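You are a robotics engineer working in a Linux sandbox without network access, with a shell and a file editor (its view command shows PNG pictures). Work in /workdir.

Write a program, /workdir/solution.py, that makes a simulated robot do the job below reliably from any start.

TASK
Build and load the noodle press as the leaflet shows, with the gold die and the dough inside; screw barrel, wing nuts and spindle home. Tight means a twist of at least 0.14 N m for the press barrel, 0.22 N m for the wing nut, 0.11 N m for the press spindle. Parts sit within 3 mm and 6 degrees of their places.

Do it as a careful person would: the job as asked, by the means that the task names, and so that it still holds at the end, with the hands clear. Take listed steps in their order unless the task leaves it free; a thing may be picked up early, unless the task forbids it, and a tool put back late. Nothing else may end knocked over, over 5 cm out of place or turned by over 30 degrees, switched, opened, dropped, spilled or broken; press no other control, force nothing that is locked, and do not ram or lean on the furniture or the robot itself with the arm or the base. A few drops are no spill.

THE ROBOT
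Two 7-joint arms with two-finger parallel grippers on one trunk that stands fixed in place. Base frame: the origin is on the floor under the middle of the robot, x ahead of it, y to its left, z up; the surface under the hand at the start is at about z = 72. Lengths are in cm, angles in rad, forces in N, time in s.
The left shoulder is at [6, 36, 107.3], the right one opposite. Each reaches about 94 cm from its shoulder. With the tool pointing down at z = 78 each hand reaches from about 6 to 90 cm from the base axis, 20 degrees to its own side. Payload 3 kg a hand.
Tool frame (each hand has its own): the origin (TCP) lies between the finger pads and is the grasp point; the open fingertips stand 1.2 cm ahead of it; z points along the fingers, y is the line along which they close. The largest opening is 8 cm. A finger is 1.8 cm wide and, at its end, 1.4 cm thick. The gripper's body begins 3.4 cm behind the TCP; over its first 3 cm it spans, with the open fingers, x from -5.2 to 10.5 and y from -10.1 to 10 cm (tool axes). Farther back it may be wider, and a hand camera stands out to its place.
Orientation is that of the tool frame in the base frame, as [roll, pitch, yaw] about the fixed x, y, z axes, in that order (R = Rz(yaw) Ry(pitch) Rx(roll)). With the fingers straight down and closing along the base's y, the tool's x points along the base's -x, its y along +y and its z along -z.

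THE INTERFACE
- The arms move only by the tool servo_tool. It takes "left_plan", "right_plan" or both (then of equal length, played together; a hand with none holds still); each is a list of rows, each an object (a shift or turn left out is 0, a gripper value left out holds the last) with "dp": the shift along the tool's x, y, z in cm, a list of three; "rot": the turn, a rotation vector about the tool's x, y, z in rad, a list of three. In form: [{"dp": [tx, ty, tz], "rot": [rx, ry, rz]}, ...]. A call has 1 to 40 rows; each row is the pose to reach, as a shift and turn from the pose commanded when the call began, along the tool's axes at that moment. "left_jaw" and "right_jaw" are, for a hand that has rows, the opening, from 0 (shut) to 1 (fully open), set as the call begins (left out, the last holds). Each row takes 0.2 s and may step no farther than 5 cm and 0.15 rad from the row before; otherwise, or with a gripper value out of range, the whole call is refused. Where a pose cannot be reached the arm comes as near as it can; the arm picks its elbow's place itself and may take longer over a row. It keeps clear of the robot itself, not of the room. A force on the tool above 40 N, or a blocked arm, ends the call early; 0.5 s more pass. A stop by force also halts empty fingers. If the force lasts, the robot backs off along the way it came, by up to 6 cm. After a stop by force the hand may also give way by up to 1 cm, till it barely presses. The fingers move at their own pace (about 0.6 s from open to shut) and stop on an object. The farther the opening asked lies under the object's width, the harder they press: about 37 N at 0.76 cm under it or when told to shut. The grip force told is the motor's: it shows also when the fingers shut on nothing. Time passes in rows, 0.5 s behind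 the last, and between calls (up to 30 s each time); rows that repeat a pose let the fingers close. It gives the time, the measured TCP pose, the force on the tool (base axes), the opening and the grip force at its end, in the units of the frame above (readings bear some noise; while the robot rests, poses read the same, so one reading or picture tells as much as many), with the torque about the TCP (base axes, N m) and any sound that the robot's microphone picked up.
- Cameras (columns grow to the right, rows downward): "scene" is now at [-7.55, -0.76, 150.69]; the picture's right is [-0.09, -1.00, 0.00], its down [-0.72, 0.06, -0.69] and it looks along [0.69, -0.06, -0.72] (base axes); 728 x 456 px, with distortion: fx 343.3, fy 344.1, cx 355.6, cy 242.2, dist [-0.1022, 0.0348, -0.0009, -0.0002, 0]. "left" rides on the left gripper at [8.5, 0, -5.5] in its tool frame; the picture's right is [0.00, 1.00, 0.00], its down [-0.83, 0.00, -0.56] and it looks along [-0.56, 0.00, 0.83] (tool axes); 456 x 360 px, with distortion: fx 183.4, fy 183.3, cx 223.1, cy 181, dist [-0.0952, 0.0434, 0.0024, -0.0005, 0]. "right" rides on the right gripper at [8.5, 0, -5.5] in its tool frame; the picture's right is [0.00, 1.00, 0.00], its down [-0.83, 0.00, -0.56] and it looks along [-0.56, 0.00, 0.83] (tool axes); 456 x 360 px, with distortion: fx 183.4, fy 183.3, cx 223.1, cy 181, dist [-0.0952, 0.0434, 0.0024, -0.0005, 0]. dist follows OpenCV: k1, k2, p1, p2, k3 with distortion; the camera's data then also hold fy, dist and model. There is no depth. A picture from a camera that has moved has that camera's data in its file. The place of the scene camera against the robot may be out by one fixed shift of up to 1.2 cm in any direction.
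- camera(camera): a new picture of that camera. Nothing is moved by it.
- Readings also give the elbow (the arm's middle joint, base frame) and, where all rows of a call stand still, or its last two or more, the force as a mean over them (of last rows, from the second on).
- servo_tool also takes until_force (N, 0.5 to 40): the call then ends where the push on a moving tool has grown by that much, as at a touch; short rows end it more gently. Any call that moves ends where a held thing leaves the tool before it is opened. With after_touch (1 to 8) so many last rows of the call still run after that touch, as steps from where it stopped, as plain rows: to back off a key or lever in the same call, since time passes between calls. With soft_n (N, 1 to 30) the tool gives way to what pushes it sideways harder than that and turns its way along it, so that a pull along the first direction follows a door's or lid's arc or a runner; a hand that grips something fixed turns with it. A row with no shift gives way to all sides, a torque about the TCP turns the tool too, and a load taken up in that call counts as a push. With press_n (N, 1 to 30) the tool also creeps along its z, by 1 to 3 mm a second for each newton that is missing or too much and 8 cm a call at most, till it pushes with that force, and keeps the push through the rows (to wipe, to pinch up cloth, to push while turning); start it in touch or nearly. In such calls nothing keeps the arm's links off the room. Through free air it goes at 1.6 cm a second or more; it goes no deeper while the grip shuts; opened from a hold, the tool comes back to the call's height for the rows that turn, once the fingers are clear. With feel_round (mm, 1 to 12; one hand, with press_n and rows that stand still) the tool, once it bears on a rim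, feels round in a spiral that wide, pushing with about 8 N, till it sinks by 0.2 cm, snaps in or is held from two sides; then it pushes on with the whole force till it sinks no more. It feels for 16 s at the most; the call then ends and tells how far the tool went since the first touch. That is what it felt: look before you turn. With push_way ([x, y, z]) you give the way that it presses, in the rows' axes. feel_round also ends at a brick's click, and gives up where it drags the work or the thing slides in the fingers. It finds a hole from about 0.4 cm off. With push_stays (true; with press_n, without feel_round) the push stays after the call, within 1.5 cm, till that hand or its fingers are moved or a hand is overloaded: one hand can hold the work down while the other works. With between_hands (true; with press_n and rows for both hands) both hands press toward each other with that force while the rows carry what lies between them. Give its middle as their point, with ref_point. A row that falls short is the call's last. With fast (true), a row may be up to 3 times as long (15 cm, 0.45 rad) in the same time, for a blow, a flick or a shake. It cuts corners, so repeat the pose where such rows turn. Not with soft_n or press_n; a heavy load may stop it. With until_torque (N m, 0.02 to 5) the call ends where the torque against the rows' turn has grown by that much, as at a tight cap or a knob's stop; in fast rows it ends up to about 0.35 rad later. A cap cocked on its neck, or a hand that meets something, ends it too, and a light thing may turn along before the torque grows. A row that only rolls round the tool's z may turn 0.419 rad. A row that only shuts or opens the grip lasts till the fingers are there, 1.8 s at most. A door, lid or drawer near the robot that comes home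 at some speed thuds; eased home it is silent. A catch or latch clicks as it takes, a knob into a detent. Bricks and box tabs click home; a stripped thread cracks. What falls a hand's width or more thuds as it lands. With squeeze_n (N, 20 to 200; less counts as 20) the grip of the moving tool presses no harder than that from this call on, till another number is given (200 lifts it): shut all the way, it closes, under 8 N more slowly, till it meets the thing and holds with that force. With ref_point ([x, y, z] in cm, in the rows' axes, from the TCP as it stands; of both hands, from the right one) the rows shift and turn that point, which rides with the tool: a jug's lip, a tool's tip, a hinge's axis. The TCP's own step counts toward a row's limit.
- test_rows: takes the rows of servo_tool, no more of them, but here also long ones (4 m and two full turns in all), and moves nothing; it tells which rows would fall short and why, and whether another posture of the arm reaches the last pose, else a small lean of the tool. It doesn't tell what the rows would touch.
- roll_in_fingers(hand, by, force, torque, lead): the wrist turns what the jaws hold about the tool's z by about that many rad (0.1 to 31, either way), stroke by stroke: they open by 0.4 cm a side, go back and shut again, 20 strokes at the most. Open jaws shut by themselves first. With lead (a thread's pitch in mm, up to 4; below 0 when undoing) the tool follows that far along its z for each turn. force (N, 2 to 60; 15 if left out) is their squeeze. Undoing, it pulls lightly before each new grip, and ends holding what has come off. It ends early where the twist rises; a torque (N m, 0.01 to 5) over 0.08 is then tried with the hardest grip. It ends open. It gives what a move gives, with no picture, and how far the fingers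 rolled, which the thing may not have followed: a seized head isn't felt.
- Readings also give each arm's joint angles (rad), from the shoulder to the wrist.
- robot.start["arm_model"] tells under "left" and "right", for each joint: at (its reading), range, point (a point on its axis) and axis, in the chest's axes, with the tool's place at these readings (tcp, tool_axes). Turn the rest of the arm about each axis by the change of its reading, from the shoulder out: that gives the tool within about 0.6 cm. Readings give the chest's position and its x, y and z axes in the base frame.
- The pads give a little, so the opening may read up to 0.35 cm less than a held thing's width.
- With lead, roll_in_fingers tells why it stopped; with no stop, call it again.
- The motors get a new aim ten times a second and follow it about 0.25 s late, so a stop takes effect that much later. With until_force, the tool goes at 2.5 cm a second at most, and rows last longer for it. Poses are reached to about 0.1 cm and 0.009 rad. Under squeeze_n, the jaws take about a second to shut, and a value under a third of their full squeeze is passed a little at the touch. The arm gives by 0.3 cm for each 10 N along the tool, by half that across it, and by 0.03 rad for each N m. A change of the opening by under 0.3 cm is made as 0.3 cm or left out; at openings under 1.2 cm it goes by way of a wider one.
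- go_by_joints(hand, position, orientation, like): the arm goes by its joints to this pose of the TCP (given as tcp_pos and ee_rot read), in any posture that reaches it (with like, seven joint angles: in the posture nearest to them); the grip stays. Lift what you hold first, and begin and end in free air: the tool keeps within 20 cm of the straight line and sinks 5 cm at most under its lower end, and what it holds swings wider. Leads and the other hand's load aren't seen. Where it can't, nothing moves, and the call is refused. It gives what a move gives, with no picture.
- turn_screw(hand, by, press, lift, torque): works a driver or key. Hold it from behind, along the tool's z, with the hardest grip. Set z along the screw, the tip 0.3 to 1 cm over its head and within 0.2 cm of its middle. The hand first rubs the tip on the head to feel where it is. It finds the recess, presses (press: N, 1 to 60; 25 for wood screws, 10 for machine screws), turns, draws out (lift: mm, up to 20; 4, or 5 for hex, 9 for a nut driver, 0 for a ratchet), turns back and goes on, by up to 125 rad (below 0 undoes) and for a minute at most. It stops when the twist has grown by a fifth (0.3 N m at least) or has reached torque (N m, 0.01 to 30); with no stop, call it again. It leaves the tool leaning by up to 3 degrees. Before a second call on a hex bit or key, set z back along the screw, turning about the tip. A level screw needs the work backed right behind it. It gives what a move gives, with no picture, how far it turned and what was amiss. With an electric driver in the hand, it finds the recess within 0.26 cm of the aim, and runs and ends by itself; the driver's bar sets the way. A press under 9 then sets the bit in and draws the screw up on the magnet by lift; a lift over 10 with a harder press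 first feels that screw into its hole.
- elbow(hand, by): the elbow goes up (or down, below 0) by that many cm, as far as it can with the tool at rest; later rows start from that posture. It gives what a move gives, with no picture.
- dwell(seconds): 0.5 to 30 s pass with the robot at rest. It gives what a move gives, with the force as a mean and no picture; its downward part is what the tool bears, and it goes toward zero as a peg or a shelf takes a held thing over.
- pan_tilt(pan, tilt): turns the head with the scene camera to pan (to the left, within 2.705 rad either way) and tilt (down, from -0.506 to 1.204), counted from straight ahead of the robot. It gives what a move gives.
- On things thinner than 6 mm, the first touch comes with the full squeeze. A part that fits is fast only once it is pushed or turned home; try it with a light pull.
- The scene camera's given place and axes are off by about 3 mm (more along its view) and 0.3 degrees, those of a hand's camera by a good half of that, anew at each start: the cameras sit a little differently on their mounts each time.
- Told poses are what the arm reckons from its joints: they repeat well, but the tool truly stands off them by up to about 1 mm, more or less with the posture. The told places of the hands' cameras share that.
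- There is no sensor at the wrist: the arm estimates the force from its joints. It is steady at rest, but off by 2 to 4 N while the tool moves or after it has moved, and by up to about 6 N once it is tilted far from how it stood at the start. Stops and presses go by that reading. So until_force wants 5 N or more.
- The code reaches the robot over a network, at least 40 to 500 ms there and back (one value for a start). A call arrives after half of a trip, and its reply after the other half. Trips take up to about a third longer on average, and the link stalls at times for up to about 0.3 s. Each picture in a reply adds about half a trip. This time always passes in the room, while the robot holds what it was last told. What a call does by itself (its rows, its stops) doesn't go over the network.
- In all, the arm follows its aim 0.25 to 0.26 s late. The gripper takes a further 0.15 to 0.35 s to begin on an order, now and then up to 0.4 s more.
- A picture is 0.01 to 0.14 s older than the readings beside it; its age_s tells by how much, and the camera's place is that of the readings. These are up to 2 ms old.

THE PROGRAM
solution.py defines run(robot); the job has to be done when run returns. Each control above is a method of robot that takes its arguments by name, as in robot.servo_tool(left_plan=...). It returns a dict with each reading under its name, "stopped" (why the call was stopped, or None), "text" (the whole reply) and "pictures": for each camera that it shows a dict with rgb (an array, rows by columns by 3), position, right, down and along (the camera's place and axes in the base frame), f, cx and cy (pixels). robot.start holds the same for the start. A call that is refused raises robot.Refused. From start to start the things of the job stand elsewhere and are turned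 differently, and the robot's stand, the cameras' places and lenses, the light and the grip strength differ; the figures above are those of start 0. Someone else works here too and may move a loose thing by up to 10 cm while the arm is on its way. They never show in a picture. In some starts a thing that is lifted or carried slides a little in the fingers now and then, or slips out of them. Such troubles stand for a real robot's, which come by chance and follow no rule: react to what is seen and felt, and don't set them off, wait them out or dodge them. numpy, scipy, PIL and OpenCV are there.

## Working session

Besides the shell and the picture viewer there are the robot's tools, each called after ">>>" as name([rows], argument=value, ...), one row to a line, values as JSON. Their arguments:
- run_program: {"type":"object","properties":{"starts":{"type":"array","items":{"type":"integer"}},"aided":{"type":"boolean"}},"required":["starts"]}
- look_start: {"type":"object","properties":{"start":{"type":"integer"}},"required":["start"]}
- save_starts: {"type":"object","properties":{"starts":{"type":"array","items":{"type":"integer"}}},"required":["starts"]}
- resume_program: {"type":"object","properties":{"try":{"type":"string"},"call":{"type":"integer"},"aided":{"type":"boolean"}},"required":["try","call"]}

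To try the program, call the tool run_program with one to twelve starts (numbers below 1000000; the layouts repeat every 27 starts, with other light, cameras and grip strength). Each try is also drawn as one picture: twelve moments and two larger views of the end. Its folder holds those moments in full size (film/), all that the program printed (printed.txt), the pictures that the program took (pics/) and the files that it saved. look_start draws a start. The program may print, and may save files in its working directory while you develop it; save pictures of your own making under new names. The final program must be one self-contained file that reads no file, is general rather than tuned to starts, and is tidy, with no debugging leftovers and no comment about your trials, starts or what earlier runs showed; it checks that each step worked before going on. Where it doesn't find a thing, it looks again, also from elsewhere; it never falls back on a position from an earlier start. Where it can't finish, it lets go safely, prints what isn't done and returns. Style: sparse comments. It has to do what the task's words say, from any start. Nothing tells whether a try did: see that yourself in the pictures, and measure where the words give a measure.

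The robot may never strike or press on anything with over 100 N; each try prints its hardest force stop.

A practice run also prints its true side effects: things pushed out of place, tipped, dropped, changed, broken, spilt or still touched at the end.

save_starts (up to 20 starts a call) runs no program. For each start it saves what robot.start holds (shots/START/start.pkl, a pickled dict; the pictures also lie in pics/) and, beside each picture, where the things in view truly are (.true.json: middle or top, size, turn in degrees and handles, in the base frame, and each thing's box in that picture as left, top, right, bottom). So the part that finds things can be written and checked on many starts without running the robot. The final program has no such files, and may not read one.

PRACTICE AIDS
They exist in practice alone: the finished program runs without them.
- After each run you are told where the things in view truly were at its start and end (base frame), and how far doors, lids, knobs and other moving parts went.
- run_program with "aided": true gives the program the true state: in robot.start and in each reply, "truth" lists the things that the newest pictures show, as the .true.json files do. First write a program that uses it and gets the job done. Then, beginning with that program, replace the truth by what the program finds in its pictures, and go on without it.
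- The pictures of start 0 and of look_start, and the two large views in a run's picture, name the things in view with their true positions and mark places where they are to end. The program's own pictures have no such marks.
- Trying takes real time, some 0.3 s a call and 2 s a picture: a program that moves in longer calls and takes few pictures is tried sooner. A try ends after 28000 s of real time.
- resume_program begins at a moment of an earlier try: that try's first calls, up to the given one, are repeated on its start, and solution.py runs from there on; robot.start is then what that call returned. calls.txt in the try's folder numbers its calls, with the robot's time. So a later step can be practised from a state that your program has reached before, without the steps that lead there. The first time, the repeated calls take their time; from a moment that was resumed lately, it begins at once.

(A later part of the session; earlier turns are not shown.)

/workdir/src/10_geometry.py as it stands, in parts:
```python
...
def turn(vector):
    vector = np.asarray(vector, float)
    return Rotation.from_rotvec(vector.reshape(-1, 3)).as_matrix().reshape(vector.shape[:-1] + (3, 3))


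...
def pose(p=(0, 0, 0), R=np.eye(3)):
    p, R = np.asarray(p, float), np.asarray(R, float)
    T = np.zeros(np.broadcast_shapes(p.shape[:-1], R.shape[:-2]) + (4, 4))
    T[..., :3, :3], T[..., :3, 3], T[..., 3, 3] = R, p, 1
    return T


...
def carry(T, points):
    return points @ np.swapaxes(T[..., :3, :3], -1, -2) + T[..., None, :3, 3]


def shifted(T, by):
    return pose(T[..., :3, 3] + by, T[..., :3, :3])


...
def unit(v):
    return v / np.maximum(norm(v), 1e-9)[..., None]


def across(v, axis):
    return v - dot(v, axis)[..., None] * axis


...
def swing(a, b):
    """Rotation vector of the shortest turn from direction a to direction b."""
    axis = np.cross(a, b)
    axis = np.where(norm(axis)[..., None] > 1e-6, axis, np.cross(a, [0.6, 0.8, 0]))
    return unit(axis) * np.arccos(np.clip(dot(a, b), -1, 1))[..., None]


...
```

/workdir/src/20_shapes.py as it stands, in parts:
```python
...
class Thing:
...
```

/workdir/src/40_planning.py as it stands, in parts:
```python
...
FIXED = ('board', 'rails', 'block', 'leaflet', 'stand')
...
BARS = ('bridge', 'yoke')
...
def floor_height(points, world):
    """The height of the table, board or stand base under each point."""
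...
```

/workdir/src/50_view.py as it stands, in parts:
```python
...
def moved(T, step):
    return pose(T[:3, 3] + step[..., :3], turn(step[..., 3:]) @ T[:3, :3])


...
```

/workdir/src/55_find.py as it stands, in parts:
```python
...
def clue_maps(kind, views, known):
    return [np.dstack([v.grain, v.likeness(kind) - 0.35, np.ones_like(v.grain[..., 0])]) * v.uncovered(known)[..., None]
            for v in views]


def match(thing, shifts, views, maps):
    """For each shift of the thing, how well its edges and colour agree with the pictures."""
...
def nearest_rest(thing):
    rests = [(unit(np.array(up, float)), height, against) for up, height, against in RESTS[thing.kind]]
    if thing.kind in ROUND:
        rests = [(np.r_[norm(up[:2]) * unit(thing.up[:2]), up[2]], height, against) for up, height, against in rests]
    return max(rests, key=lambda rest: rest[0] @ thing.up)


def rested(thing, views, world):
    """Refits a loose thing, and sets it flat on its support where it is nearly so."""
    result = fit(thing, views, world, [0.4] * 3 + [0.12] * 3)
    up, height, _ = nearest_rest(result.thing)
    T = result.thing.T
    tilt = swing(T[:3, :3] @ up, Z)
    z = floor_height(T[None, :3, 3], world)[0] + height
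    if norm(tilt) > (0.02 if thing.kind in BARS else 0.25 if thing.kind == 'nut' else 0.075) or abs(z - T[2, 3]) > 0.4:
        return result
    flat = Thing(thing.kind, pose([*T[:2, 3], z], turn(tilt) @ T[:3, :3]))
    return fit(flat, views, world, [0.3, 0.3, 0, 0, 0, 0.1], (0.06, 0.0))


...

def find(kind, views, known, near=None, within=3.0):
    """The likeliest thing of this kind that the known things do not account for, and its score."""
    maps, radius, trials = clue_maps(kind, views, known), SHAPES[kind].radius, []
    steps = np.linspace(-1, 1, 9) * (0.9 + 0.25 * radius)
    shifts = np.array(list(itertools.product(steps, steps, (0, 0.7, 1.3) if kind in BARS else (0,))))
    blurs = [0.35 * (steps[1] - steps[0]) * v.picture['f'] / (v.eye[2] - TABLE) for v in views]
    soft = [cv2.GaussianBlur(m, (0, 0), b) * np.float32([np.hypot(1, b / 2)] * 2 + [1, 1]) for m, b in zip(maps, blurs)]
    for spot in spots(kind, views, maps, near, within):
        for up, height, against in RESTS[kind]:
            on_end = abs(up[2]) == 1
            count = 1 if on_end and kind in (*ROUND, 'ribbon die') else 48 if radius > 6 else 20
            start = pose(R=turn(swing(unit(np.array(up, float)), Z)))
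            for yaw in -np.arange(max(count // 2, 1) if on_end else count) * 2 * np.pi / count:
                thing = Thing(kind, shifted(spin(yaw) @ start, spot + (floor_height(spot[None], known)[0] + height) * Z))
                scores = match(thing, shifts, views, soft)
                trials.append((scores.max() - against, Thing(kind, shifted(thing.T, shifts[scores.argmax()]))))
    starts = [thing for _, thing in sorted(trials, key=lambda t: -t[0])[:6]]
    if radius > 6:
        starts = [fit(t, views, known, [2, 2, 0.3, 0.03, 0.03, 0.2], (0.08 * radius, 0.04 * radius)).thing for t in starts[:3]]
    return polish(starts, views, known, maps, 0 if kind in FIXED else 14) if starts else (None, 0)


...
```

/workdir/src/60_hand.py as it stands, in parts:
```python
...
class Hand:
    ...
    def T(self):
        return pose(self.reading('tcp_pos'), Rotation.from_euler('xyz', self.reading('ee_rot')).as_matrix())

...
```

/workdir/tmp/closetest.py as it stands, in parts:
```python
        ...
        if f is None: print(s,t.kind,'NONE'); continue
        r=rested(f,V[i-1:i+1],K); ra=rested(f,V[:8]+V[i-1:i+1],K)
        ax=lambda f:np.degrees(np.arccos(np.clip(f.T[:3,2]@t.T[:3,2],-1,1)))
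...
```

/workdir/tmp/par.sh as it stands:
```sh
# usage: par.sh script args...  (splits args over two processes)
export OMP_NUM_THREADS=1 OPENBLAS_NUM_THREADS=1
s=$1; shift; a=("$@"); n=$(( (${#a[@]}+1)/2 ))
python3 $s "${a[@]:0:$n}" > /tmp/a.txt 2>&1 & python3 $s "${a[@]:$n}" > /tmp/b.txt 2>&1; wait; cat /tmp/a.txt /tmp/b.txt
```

```bash
cd /workdir; python3 - <<'E'
p='/workdir/src/55_find.py'; s=open(p).read()
a=s.index("def rested(thing"); b=s.index("def find(kind")
s=s[:a]+'''def footing(thing, world):
    """How far the thing floats above the floor, and the way in which the floor rises under it."""
    points = carry(thing.T, thing.shape.points)
    floor = floor_height(points, world)
    rise = across((floor - floor.mean()) @ (points - thing.p), Z)
    return (points[:, 2] - floor).min(), unit(rise) * (np.ptp(floor) > 0.1)


def laid_flat(thing, world):
    up, height, _ = nearest_rest(thing)
    z = thing.p[2] if thing.kind in BARS else floor_height(thing.p[None], world)[0] + height
    return Thing(thing.kind, pose([*thing.p[:2], z], turn(swing(thing.T[:3, :3] @ up, Z)) @ thing.T[:3, :3]))


def polish(starts, views, known, maps):
    """The best fit of a loose thing from these starts, lying flat or leaning, and its score."""
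    kind, tried = starts[0].kind, []
    tilt = min(0.15, 0.7 / starts[0].shape.radius)

    def attempt(start, flat):
        slack = [0.4, 0.4, 0.4 * (kind in BARS), 0, 0, 0.15] if flat else [0.4, 0.4, 0.2, 0.1, 0.1, 0.15]
        thing = fit(laid_flat(start, known) if flat else start, views, known, slack).thing
        gap, rise = footing(thing, known)
        against = nearest_rest(thing)[2] + (0 if flat else 0.02 if rise.any() or kind in BARS else 0.08)
        against += 0.25 * max(-0.15 - gap, (gap - 0.2) * (kind not in BARS), 0)
        tried.append((match(thing, np.zeros((1, 3)), views, maps)[0] - against, thing))

    def best():
        return max(tried, key=lambda t: t[0])[::-1]

    for start in starts:
        attempt(start, True)
    for start in {id(t): t for t in (best()[0], *starts[:3])}.values() if kind not in FIXED else ():
        attempt(start, False)
        rise = footing(start, known)[1]
        for angle in (0.15, 0.3, 0.5) if rise.any() and kind not in BARS else ():
            leaning = Thing(kind, moved(laid_flat(start, known).T, np.r_[0, 0, 0, np.cross(rise, Z) * angle]))
            attempt(Thing(kind, shifted(leaning.T, -footing(leaning, known)[0] * Z)), False)
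    for i, step in enumerate(np.random.default_rng(0).normal(size=(8 * (kind not in FIXED), 6))):
        attempt(Thing(kind, moved(best()[0].T, step * [0.3, 0.3, 0.1, tilt, tilt, tilt])), i % 2 == 0)
    return best()


'''+s[b:]
s=s.replace("polish(starts, views, known, maps, 0 if kind in FIXED else 14)","polish(starts, views, known, maps)").replace("sorted(trials, key=lambda t: -t[0])[:6]","sorted(trials, key=lambda t: -t[0])[:5]")
open(p,'w').write(s)
p='/workdir/tmp/closetest.py'; s=open(p).read()
s=s.replace("r=rested(f,V[i-1:i+1],K); ra=rested(f,V[:8]+V[i-1:i+1],K)","r=fit(f,V[i-1:i+1],K,[0]*6,(0,)); VV=V[:8]+V[i-1:i+1]; ra=Fit(polish([f],VV,K,clue_maps(f.kind,VV,K))[0],0,0)")
open(p,'w').write(s)
E
bash tmp/par.sh tmp/findtest.py $(seq 27 38) | sed 's/leaf [^ ]*//' | grep -o '^[0-9]*\|!![a-z ]*[^ ]* [^ ]*\|nut [^ ]* [^ ]* t[0-9]*' | tr '\n' ' '; echo; bash tmp/par.sh tmp/closetest.py $(seq 27 38) 2>&1 | grep -v 'Warning\|if norm'
```

```text
27 !!die 0.31/0 s0.87>0.13 nut 0.20/3 s0.53>0.25 t43 28 nut 0.16/1 s0.56>0.42 t43 29 !!die 44.96/1 s0.22>0.10 !!spin 0.28/24 s0.44>0.06 !!ribb 22.74/0 s0.34>0.21 nut 0.29/3 s0.61>0.46 t49 30 nut 0.06/1 s0.68>0.37 t45 31 nut 0.10/4 s0.56>0.42 t43 32 !!yoke 0.16/11 s1.10 nut 0.10/6 s0.70>0.27 t38 33 nut 0.18/0 s0.64>0.33 t40 34 nut 0.18/6 s0.59>0.31 t39 35 !!yoke 0.12/11 s1.05 nut 0.12/2 s0.67>0.42 t39 36 !!yoke 0.23/9 s1.07 nut 0.19/2 s0.67>0.27 t42 37 !!nut 23.03/96 s0.33>0.30 38 nut 0.23/0 s0.67>0.32 t43 
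27 spindle [ 88.5 -29.5  73.9] [ 0.13 -0.11  0.26] all [ 0.04 -0.09  0.03] tilt 90 est 92 90 sc 0.44 sh 0.59
27 nut [56.5 16.1 72.8] [-0.18  0.16  0.22] all [-0.12 -0.02  0.05] tilt 90 est 89 92 sc 0.63 sh 0.57
29 cup [ 85.4 -34.6  74.4] [-0.13  0.1   0.23] all [-0.09 -0.02 -0.  ] tilt 0 est 2 0 sc 0.86 sh 0.71
29 spindle [ 91.2 -16.2  73.4] [0.04 0.23 0.52] all [0.   0.2  0.35] tilt 73 est 83 82 sc 0.49 sh 0.51
30 dough [ 85.4 -38.6  73.6] [ 0.06 -0.07  0.  ] all [ 0.03 -0.07  0.  ] tilt 0 est 0 0 sc 0.42 sh 0.40
31 cup [ 70.8 -41.3  74.2] [-0.15  0.21  0.18] all [-0.16  0.15  0.14] tilt 10 est 12 12 sc 0.90 sh 0.75
barrel   [0.06 0.06 0.18 0.05 0.02 0.2  0.68 0.6 ] [0.6  0.48]
spindle  [0.14 0.03 0.   0.1  0.03 0.   0.58 0.54] [0.44 0.45]
dough    [0.11 0.   0.   0.08 0.   0.   0.71 0.67] [0.42 0.4 ]
piston   [0.1  0.01 0.52 0.09 0.01 0.6  0.79 0.66] [0.77 0.6 ]
cup      [0.09 0.   0.   0.09 0.   0.   0.9  0.52] [0.86 0.5 ]
die      [0.08 0.   0.   0.04 0.   0.   0.86 0.67] [0.84 0.62]
nut      [0.1  0.09 0.5  0.1  0.04 0.75 0.63 0.6 ] [0.55 0.4 ]
bridge   [0.07 0.03 0.   0.08 0.06 0.   0.87 0.85] [0.72 0.69]
yoke     [0.04 0.04 0.16 0.05 0.09 0.32 0.88 0.86] [0.83 0.7 ]
33 dough [ 69.4 -40.5  73.6] [-0.04  0.08  0.  ] all [-0.03  0.09  0.  ] tilt 0 est 0 0 sc 0.17 sh 0.25
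33 nut [ 59.2 -36.3  72.8] [-0.2   0.1   0.13] all [-0.13  0.12  0.04] tilt 90 est 88 88 sc 0.72 sh 0.70
34 cup [ 63.5 -40.7  74.3] [-0.12  0.23  0.17] all [-0.08  0.16  0.05] tilt 12 est 14 14 sc 0.92 sh 0.76
35 spindle [ 85.4 -14.9  74.5] [-0.    0.15  0.03] all [0.   0.13 0.03] tilt 90 est 90 90 sc 0.49 sh 0.51
37 nut [ 59.1 -36.3  72.7] [ 0.01 -0.22  0.14] all [ 0.03 -0.22  0.08] tilt 123 est 126 124 sc 0.55 sh 0.58
dough    [0.12 0.   0.   0.1  0.   0.   0.75 0.76] [0.17 0.25]
nut      [0.12 0.05 1.05 0.1  0.08 0.94 0.61 0.67] [0.51 0.54]
piston   [0.11 0.   0.   0.11 0.   0.   0.8  0.67] [0.75 0.6 ]
spindle  [0.12 0.03 0.   0.11 0.03 0.   0.52 0.52] [0.49 0.46]
cup      [0.1  0.   0.   0.11 0.   0.   0.9  0.53] [0.85 0.49]
barrel   [0.1  0.02 0.09 0.08 0.03 0.   0.67 0.61] [0.58 0.53]
die      [0.08 0.   0.   0.1  0.   0.   0.83 0.71] [0.62 0.64]
yoke     [0.1  0.04 0.01 0.11 0.03 0.42 0.88 0.86] [0.83 0.85]
bridge   [0.05 0.05 0.   0.04 0.06 0.   0.87 0.85] [0.85 0.73]
```

```bash
cd /workdir && ls src tmp && wc -l src/* && cat src/10_geometry.py src/20_shapes.py src/30_body.py
```

```text
src:
10_geometry.py
20_shapes.py
30_body.py
40_planning.py
50_view.py
55_find.py
60_hand.py

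tmp:
base.py
bundle.py
closetest.py
collect.py
data.py
ex.sh
ex_head.txt
findtest.py
geo.py
last.sh
lib.py
list.py
m1.py
mkcollect.sh
mont.py
p1.txt
p2.txt
par.sh
plantest.py
reach.py
sheet.py
sheet0.png
sheet1.png
sheet2.png
shifttest.py
t.py
t2.py
v.png
v1.png
   91 src/10_geometry.py
  148 src/20_shapes.py
   53 src/30_body.py
  328 src/40_planning.py
  171 src/50_view.py
  163 src/55_find.py
  160 src/60_hand.py
 1114 total
"""Builds and loads the noodle press. Lengths in cm, angles in rad, poses as 4 x 4 matrices in the base frame."""
import itertools
from collections import namedtuple
from functools import cached_property

import cv2
import numpy as np
from scipy.spatial.transform import Rotation

X, Y, Z = np.eye(3)
DOWN = np.diag([-1.0, 1.0, -1.0])
TABLE = 72.0


class Trouble(Exception):
    """A step did not work this time."""


# ---------------------------------------------------------------- geometry

def turn(vector):
    vector = np.asarray(vector, float)
    return Rotation.from_rotvec(vector.reshape(-1, 3)).as_matrix().reshape(vector.shape[:-1] + (3, 3))


def rotvec(R):
    return Rotation.from_matrix(R[..., :3, :3]).as_rotvec()


def pose(p=(0, 0, 0), R=np.eye(3)):
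    p, R = np.asarray(p, float), np.asarray(R, float)
    T = np.zeros(np.broadcast_shapes(p.shape[:-1], R.shape[:-2]) + (4, 4))
    T[..., :3, :3], T[..., :3, 3], T[..., 3, 3] = R, p, 1
    return T


def inv(T):
    return np.linalg.inv(T)


def carry(T, points):
    return points @ np.swapaxes(T[..., :3, :3], -1, -2) + T[..., None, :3, 3]


def shifted(T, by):
    return pose(T[..., :3, 3] + by, T[..., :3, :3])


def spin(angle):
    return pose(R=turn(np.multiply.outer(angle, Z)))


def dot(a, b):
    return np.sum(a * b, -1)


def norm(v):
    return np.linalg.norm(v, axis=-1)


def unit(v):
    return v / np.maximum(norm(v), 1e-9)[..., None]


def across(v, axis):
    return v - dot(v, axis)[..., None] * axis


def level(angle):
    return np.stack([np.cos(angle), np.sin(angle), np.zeros_like(angle, float)], -1)


def wrap(angle, period=2 * np.pi):
    return (angle + period / 2) % period - period / 2


def swing(a, b):
    """Rotation vector of the shortest turn from direction a to direction b."""
    axis = np.cross(a, b)
    axis = np.where(norm(axis)[..., None] > 1e-6, axis, np.cross(a, [0.6, 0.8, 0]))
    return unit(axis) * np.arccos(np.clip(dot(a, b), -1, 1))[..., None]


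def heading(T):
    return np.arctan2(T[..., 1, 0], T[..., 0, 0])


def tool(p, yaw, lean=(0, 0, 0)):
    return pose(p, turn(lean) @ turn(np.multiply.outer(yaw, Z)) @ DOWN)


# ---------------------------------------------------------------- shapes of the kit

class Solid:
    """A convex prism along its frame's z; a round one may taper."""

    def __init__(self, outline, z0, z1, frame=pose(), taper=1.0, is_round=False):
        outline = np.asarray(outline, float)
        low = np.c_[outline * taper, np.full(len(outline), z0)]
        high = np.c_[outline, np.full(len(outline), z1)]
        sides = unit(np.cross(np.roll(high, -1, 0) - high, high - low))
        edges = []
        for i in range(len(outline)):
            j = (i + 1) % len(outline)
            edges += [(high[i], high[j], sides[i], Z, True), (low[i], low[j], sides[i], -Z, True),
                      (low[j], high[j], sides[i], sides[j], not is_round)]
        self.edges = [(*carry(frame, np.array(e[:2])), frame[:3, :3] @ e[2], frame[:3, :3] @ e[3], e[4]) for e in edges]
        self.normals = np.vstack([sides, Z, -Z]) @ frame[:3, :3].T
        self.offsets = dot(self.normals, carry(frame, np.vstack([high, high[0], low[0]])))
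        self.corners = carry(frame, np.vstack([low, high]))
        lo, hi = high.min(0) - [0, 0, z1 - z0], high.max(0)
        self.to_local, self.half, self.is_round = inv(frame @ pose((lo + hi) / 2)), (hi - lo) / 2, is_round

    def inside(self, count):
        middle = self.corners.mean(0)
        rim = (self.corners + np.multiply.outer([0, 0.25, 0.5, 0.75], np.roll(self.corners, 1, 0) - self.corners)).reshape(-1, 3)
        return middle + 0.7 * (rim[::1 + len(rim) // count] - middle)

    def distance(self, points):
        q = np.abs(carry(self.to_local, points))
        q = np.c_[np.hypot(q[:, 0], q[:, 1]), q[:, 2]] - self.half[1:] if self.is_round else q - self.half
        return norm(np.maximum(q, 0)) + np.minimum(q.max(1), 0)

    def hides(self, points, eye, grown):
        gap = points @ self.normals.T - self.offsets - grown
        rate = (eye - points) @ self.normals.T
        t = -gap / np.where(np.abs(rate) < 1e-9, 1e-9, rate)
        return np.where(rate < -1e-9, t, 0).max(1).clip(0) < np.where(rate < -1e-9, 1, t).min(1)


def ring(r, n=24):
    return r * level(np.arange(n) * 2 * np.pi / n)[:, :2]


def disc(r, z0, z1, x=0.0, r0=None):
    return Solid(ring(r * 1.005), z0, z1, pose([x, 0, 0]), (r0 or r) / r, True)


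def slab(sx, sy, z0, z1, x=0.0, y=0.0):
    return Solid(np.array([[1, 1], [-1, 1], [-1, -1], [1, -1]]) * [sx / 2, sy / 2], z0, z1, pose([x, y, 0]))


def mouth(r, z, x=0.0, facing=1):
    """The edge of a hole in a flat face."""
    points = np.c_[ring(r * 1.015, 12) + [x, 0], np.full(12, z)]
    return [(a, b, facing * Z, facing * Z, True) for a, b in zip(points, np.roll(points, -1, 0))]


class Shape:
    def __init__(self, solids, mouths=(), spacing=0.4, tinted=1):
        self.solids = solids
        rows = []
        for a, b, n1, n2, sharp in sum([s.edges for s in solids] + list(mouths), []):
            count = max(1, round(norm(b - a) / spacing))
            for k in range(count):
                rows.append([*(a + (b - a) * (k + 0.5) / count), *unit(b - a), *n1, *n2, sharp, norm(b - a) / count])
        rows = np.array(rows)
        self.points, self.tangents, self.faces1, self.faces2 = (rows[:, i:i + 3] for i in (0, 3, 6, 9))
        self.sharp, self.lengths = rows[:, 12] > 0, rows[:, 13]
        self.corners = np.vstack([s.corners for s in solids])
        self.radius = norm(self.corners).max()
        self.core = np.vstack([solid.inside(33 // tinted) for solid in solids[:tinted]])
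        chosen, gap = [], np.full(len(rows), 9.0)
        while gap.max() > 1.0:
            chosen.append(self.points[gap.argmax()])
            gap = np.minimum(gap, norm(self.points - chosen[-1]))
        self.hull = np.array(chosen)


def wing(side):
    """Only the edges of its flat faces show: the narrow ones mirror what is around them."""
    outline = np.array([(0.7, 0.2), (1.1, 0.3), (1.9, 1.1), (1.9, 2.1), (1.2, 2.1), (0.7, 1.2)]) - [0, 1.05]
    solid = Solid(outline, -0.17, 0.17, spin(np.pi * (side < 0)) @ pose(R=turn(X * np.pi / 2)))
    solid.edges = [(a, b, face, face, True) for a, b, _, face, _ in solid.edges if abs(face[1]) > 0.9]
    return solid


def holes(r, z0, z1, xs=(0,)):
    return [mouth(r, z, x, facing) for x in xs for z, facing in ((z0, -1), (z1, 1))]


POST = 7.0
SHAPES = {
    'board': Shape([slab(63.9, 29.9, -0.6, 0)], spacing=2),
    'rails': Shape([slab(0.96, 15.9, 0, 1.2, x) for x in (-4.5, 4.5)], spacing=1),
    'block': Shape([slab(5, 5, 0, 2.75)], [mouth(0.69, 2.75)]),
    'leaflet': Shape([slab(44, 19.3, 0, 0.5, y=9.3),
                      Solid([(22, 30), (-22, 30), (-22, 0), (22, 0)], -0.3, 0.4, pose(R=turn(X * 1.1)))], spacing=3),
    'stand': Shape([slab(19.92, 10.92, 0, 1.2)]
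                   + [disc(r, z0, z1, x) for x in (-POST, POST)
                      for r, z0, z1 in ((0.93, 1.2, 6.55), (0.64, 6.55, 15.55), (0.36, 15.55, 18.25))],
                   [mouth(2.87, 1.2)], spacing=0.6),
    'cup': Shape([disc(2.76, -1.8, 1.8, r0=2.5)]),
    'bridge': Shape([slab(17.56, 5.78, -0.8, 0.15), disc(2.16, 0.15, 0.75)],
                    [mouth(1.85, 0.75), *holes(0.71, -0.8, 0.15, (-POST, POST))], spacing=0.6),
    'die': Shape([disc(1.76, -0.5, 0.42)]),
    'ribbon die': Shape([disc(1.76, -0.5, 0.42)]),
    'barrel': Shape([disc(2.65, -2.9, -1.65), disc(2.04, -1.65, 2.87)], [mouth(1.77, 2.87), mouth(2.2, -2.9, facing=-1)], tinted=2),
    'dough': Shape([disc(1.43, -1.45, 1.35)]),
    'piston': Shape([disc(1.6, -1.45, -0.5), disc(0.87, -0.5, 1.38)]),
    'yoke': Shape([slab(17.54, 2.97, -0.6, 0.55)], holes(0.46, -0.6, 0.55, (-POST, POST)) + holes(0.63, -0.6, 0.55), spacing=0.6),
    'nut': Shape([disc(0.78, -1.05, 0.06), wing(1), wing(-1)], holes(0.45, -1.05, 0.06), spacing=0.3, tinted=3),
    'spindle': Shape([Solid(ring(2.24, 6)[:, ::-1] * [-1, 1], 1.58, 3.1), disc(0.52, -3.1, 1.58)]),
    'pads': Shape([slab(1.73, 0.92, -0.47, 1.04, y=y) for y in (-4.46, 4.46)], spacing=0.2),
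    'finger': Shape([slab(1.8, 1.45, -0.5, 1.1, y=0.68),
                     Solid([(1.4, 0.1), (0.9, -0.4), (2.1, -3.5), (3.7, -3.5), (3.0, -1.5)], -0.95, 0.95, pose(R=np.array([Y, Z, X]).T))]),
}


class Thing:
    def __init__(self, kind, T):
        self.kind, self.shape, self.T = kind, SHAPES[kind], T

    @property
    def p(self):
        return self.T[:3, 3]

    @property
    def up(self):
        """The vertical in the thing's own axes."""
        return self.T[2, :3]


def clearance(balls, things):
    """The least gap between each set of balls (x, y, z, r) and the things."""
    flat = balls.reshape(-1, 4)
    gaps = np.full(len(flat), 3.0)
    for thing in things:
        corners = carry(thing.T, thing.shape.corners)
        near = np.flatnonzero(flat[:, 2] - flat[:, 3] < corners[:, 2].max() + 3)
        outside = np.maximum(corners.min(0) - flat[near, :3], flat[near, :3] - corners.max(0)).max(1)
        near = near[outside < flat[near, 3] + 3]
        if len(near):
            local = carry(inv(thing.T), flat[near, :3])
            for solid in thing.shape.solids:
                gaps[near] = np.minimum(gaps[near], solid.distance(local) - flat[near, 3])
    return gaps.reshape(balls.shape[:-1]).min(-1)


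# ---------------------------------------------------------------- the arm's reach and bulk

SIDES = {'right': 1, 'left': -1}
UPPER_ARM, FOREARM, WRIST_OFFSET, WRIST_BACK = 32.66, 39.28, 8.8, 20.7
ROLL_RANGE = (-3.45, 1.9)
TIP = 1.25
PALM = np.array([(0, y, z, r) for y in np.linspace(-8.3, 8.3, 9) for z, r in ((-5.3, 2.0), (-8.0, 2.3))]
                + [(x, y, -4.3, 0.9) for x in (-1, 1) for y in (-9.2, 9.2)]
                + [(-3.7, 0, -6, 2), (9.4, 0, -6.2, 1.9), (3.5, 0, -8.8, 1), (5.3, 0, -8, 1), (7.1, 0, -7.2, 1)]
                + [(0, 0, z, 4.6) for z in (-13, -16.5, -20.5, -25)] + [(0, y, -12.7, 2.6) for y in (-6.5, 6.5)])
FINGER = np.array([(x, y, z, 0.45) for x in (-0.45, 0.45) for y in (0.45, 0.95) for z in (0.8, 0.0)]
                  + [(0, 1.1, -1.2, 0.95), (0, 1.6, -2.5, 1.05)])
TIPS = np.array([(x, y, TIP, 0) for x in (-0.9, 0.9) for y in (0, 1.4)])


def paired(balls, opening):
    """Both fingers' balls at each opening."""
    one = balls + np.multiply.outer(np.asarray(opening) / 2, [0, 1, 0, 0])[..., None, :]
    return np.concatenate([one, one * [1, -1, 1, 1]], -2)


def placed(T, balls):
    centres = carry(T, balls[..., :3])
    return np.concatenate([centres, np.broadcast_to(balls[..., 3:], centres.shape[:-1] + (1,))], -1)


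def posture(hand, T):
    """For tool poses: the reach to spare, the last joint's angle and the balls of wrist and forearm."""
    side = SIDES[hand]
    shoulder = np.array([6, -36 * side, 107.3])
    x, z = T[..., :3, 0], T[..., :3, 2]
    joint = T[..., :3, 3] - WRIST_BACK * z
    back = unit(across(shoulder - joint, z))
    for settled in (False, True):
        wrist = joint + WRIST_OFFSET * back
        span, line = norm(wrist - shoulder), unit(wrist - shoulder)
        bend = np.arccos(np.clip((span ** 2 + FOREARM ** 2 - UPPER_ARM ** 2) / (2 * span * FOREARM), -1, 1)) + 0.21
        forearm = np.cos(bend)[..., None] * line - np.sin(bend)[..., None] * unit(across(Z, line))
        if not settled:
            back = -unit(across(forearm + line, z))
    in_plane = np.hypot(dot(line, back), dot(line, z))
    pitch = np.arctan2(-dot(line, back), dot(line, z)) - np.arccos(np.clip(np.cos(bend) / in_plane, -1, 1))
    roll = wrap(side * np.arctan2(dot(np.cross(back, x), z), dot(back, x)) + 0.785) - 0.785
    spare = np.minimum.reduce([UPPER_ARM + FOREARM - 0.15 - span, 10 * (pitch + 0.45),
                               10 * (roll - ROLL_RANGE[0]), 10 * (ROLL_RANGE[1] - roll)])
    inner = side * np.cross(z, back)
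    links = [(wrist - b * back + i * inner - f * forearm, r) for b, i, f, r in (
        (4.4, 0, 0, 5.0), (0, 0, 0, 5.4), (0, 4, 0, 5.6), (0, 8, 0, 5.2), (0, 8.5, 6, 3.6), (0, 8.5, 11, 3.4),
        (0, 6, 17, 4.4), (0, 0, 23, 6.2), (0, 0, 31, 6.2))]
    balls = np.stack([np.concatenate([c, np.full(c.shape[:-1] + (1,), r)], -1) for c, r in links], -2)
    return spare, roll, balls
```

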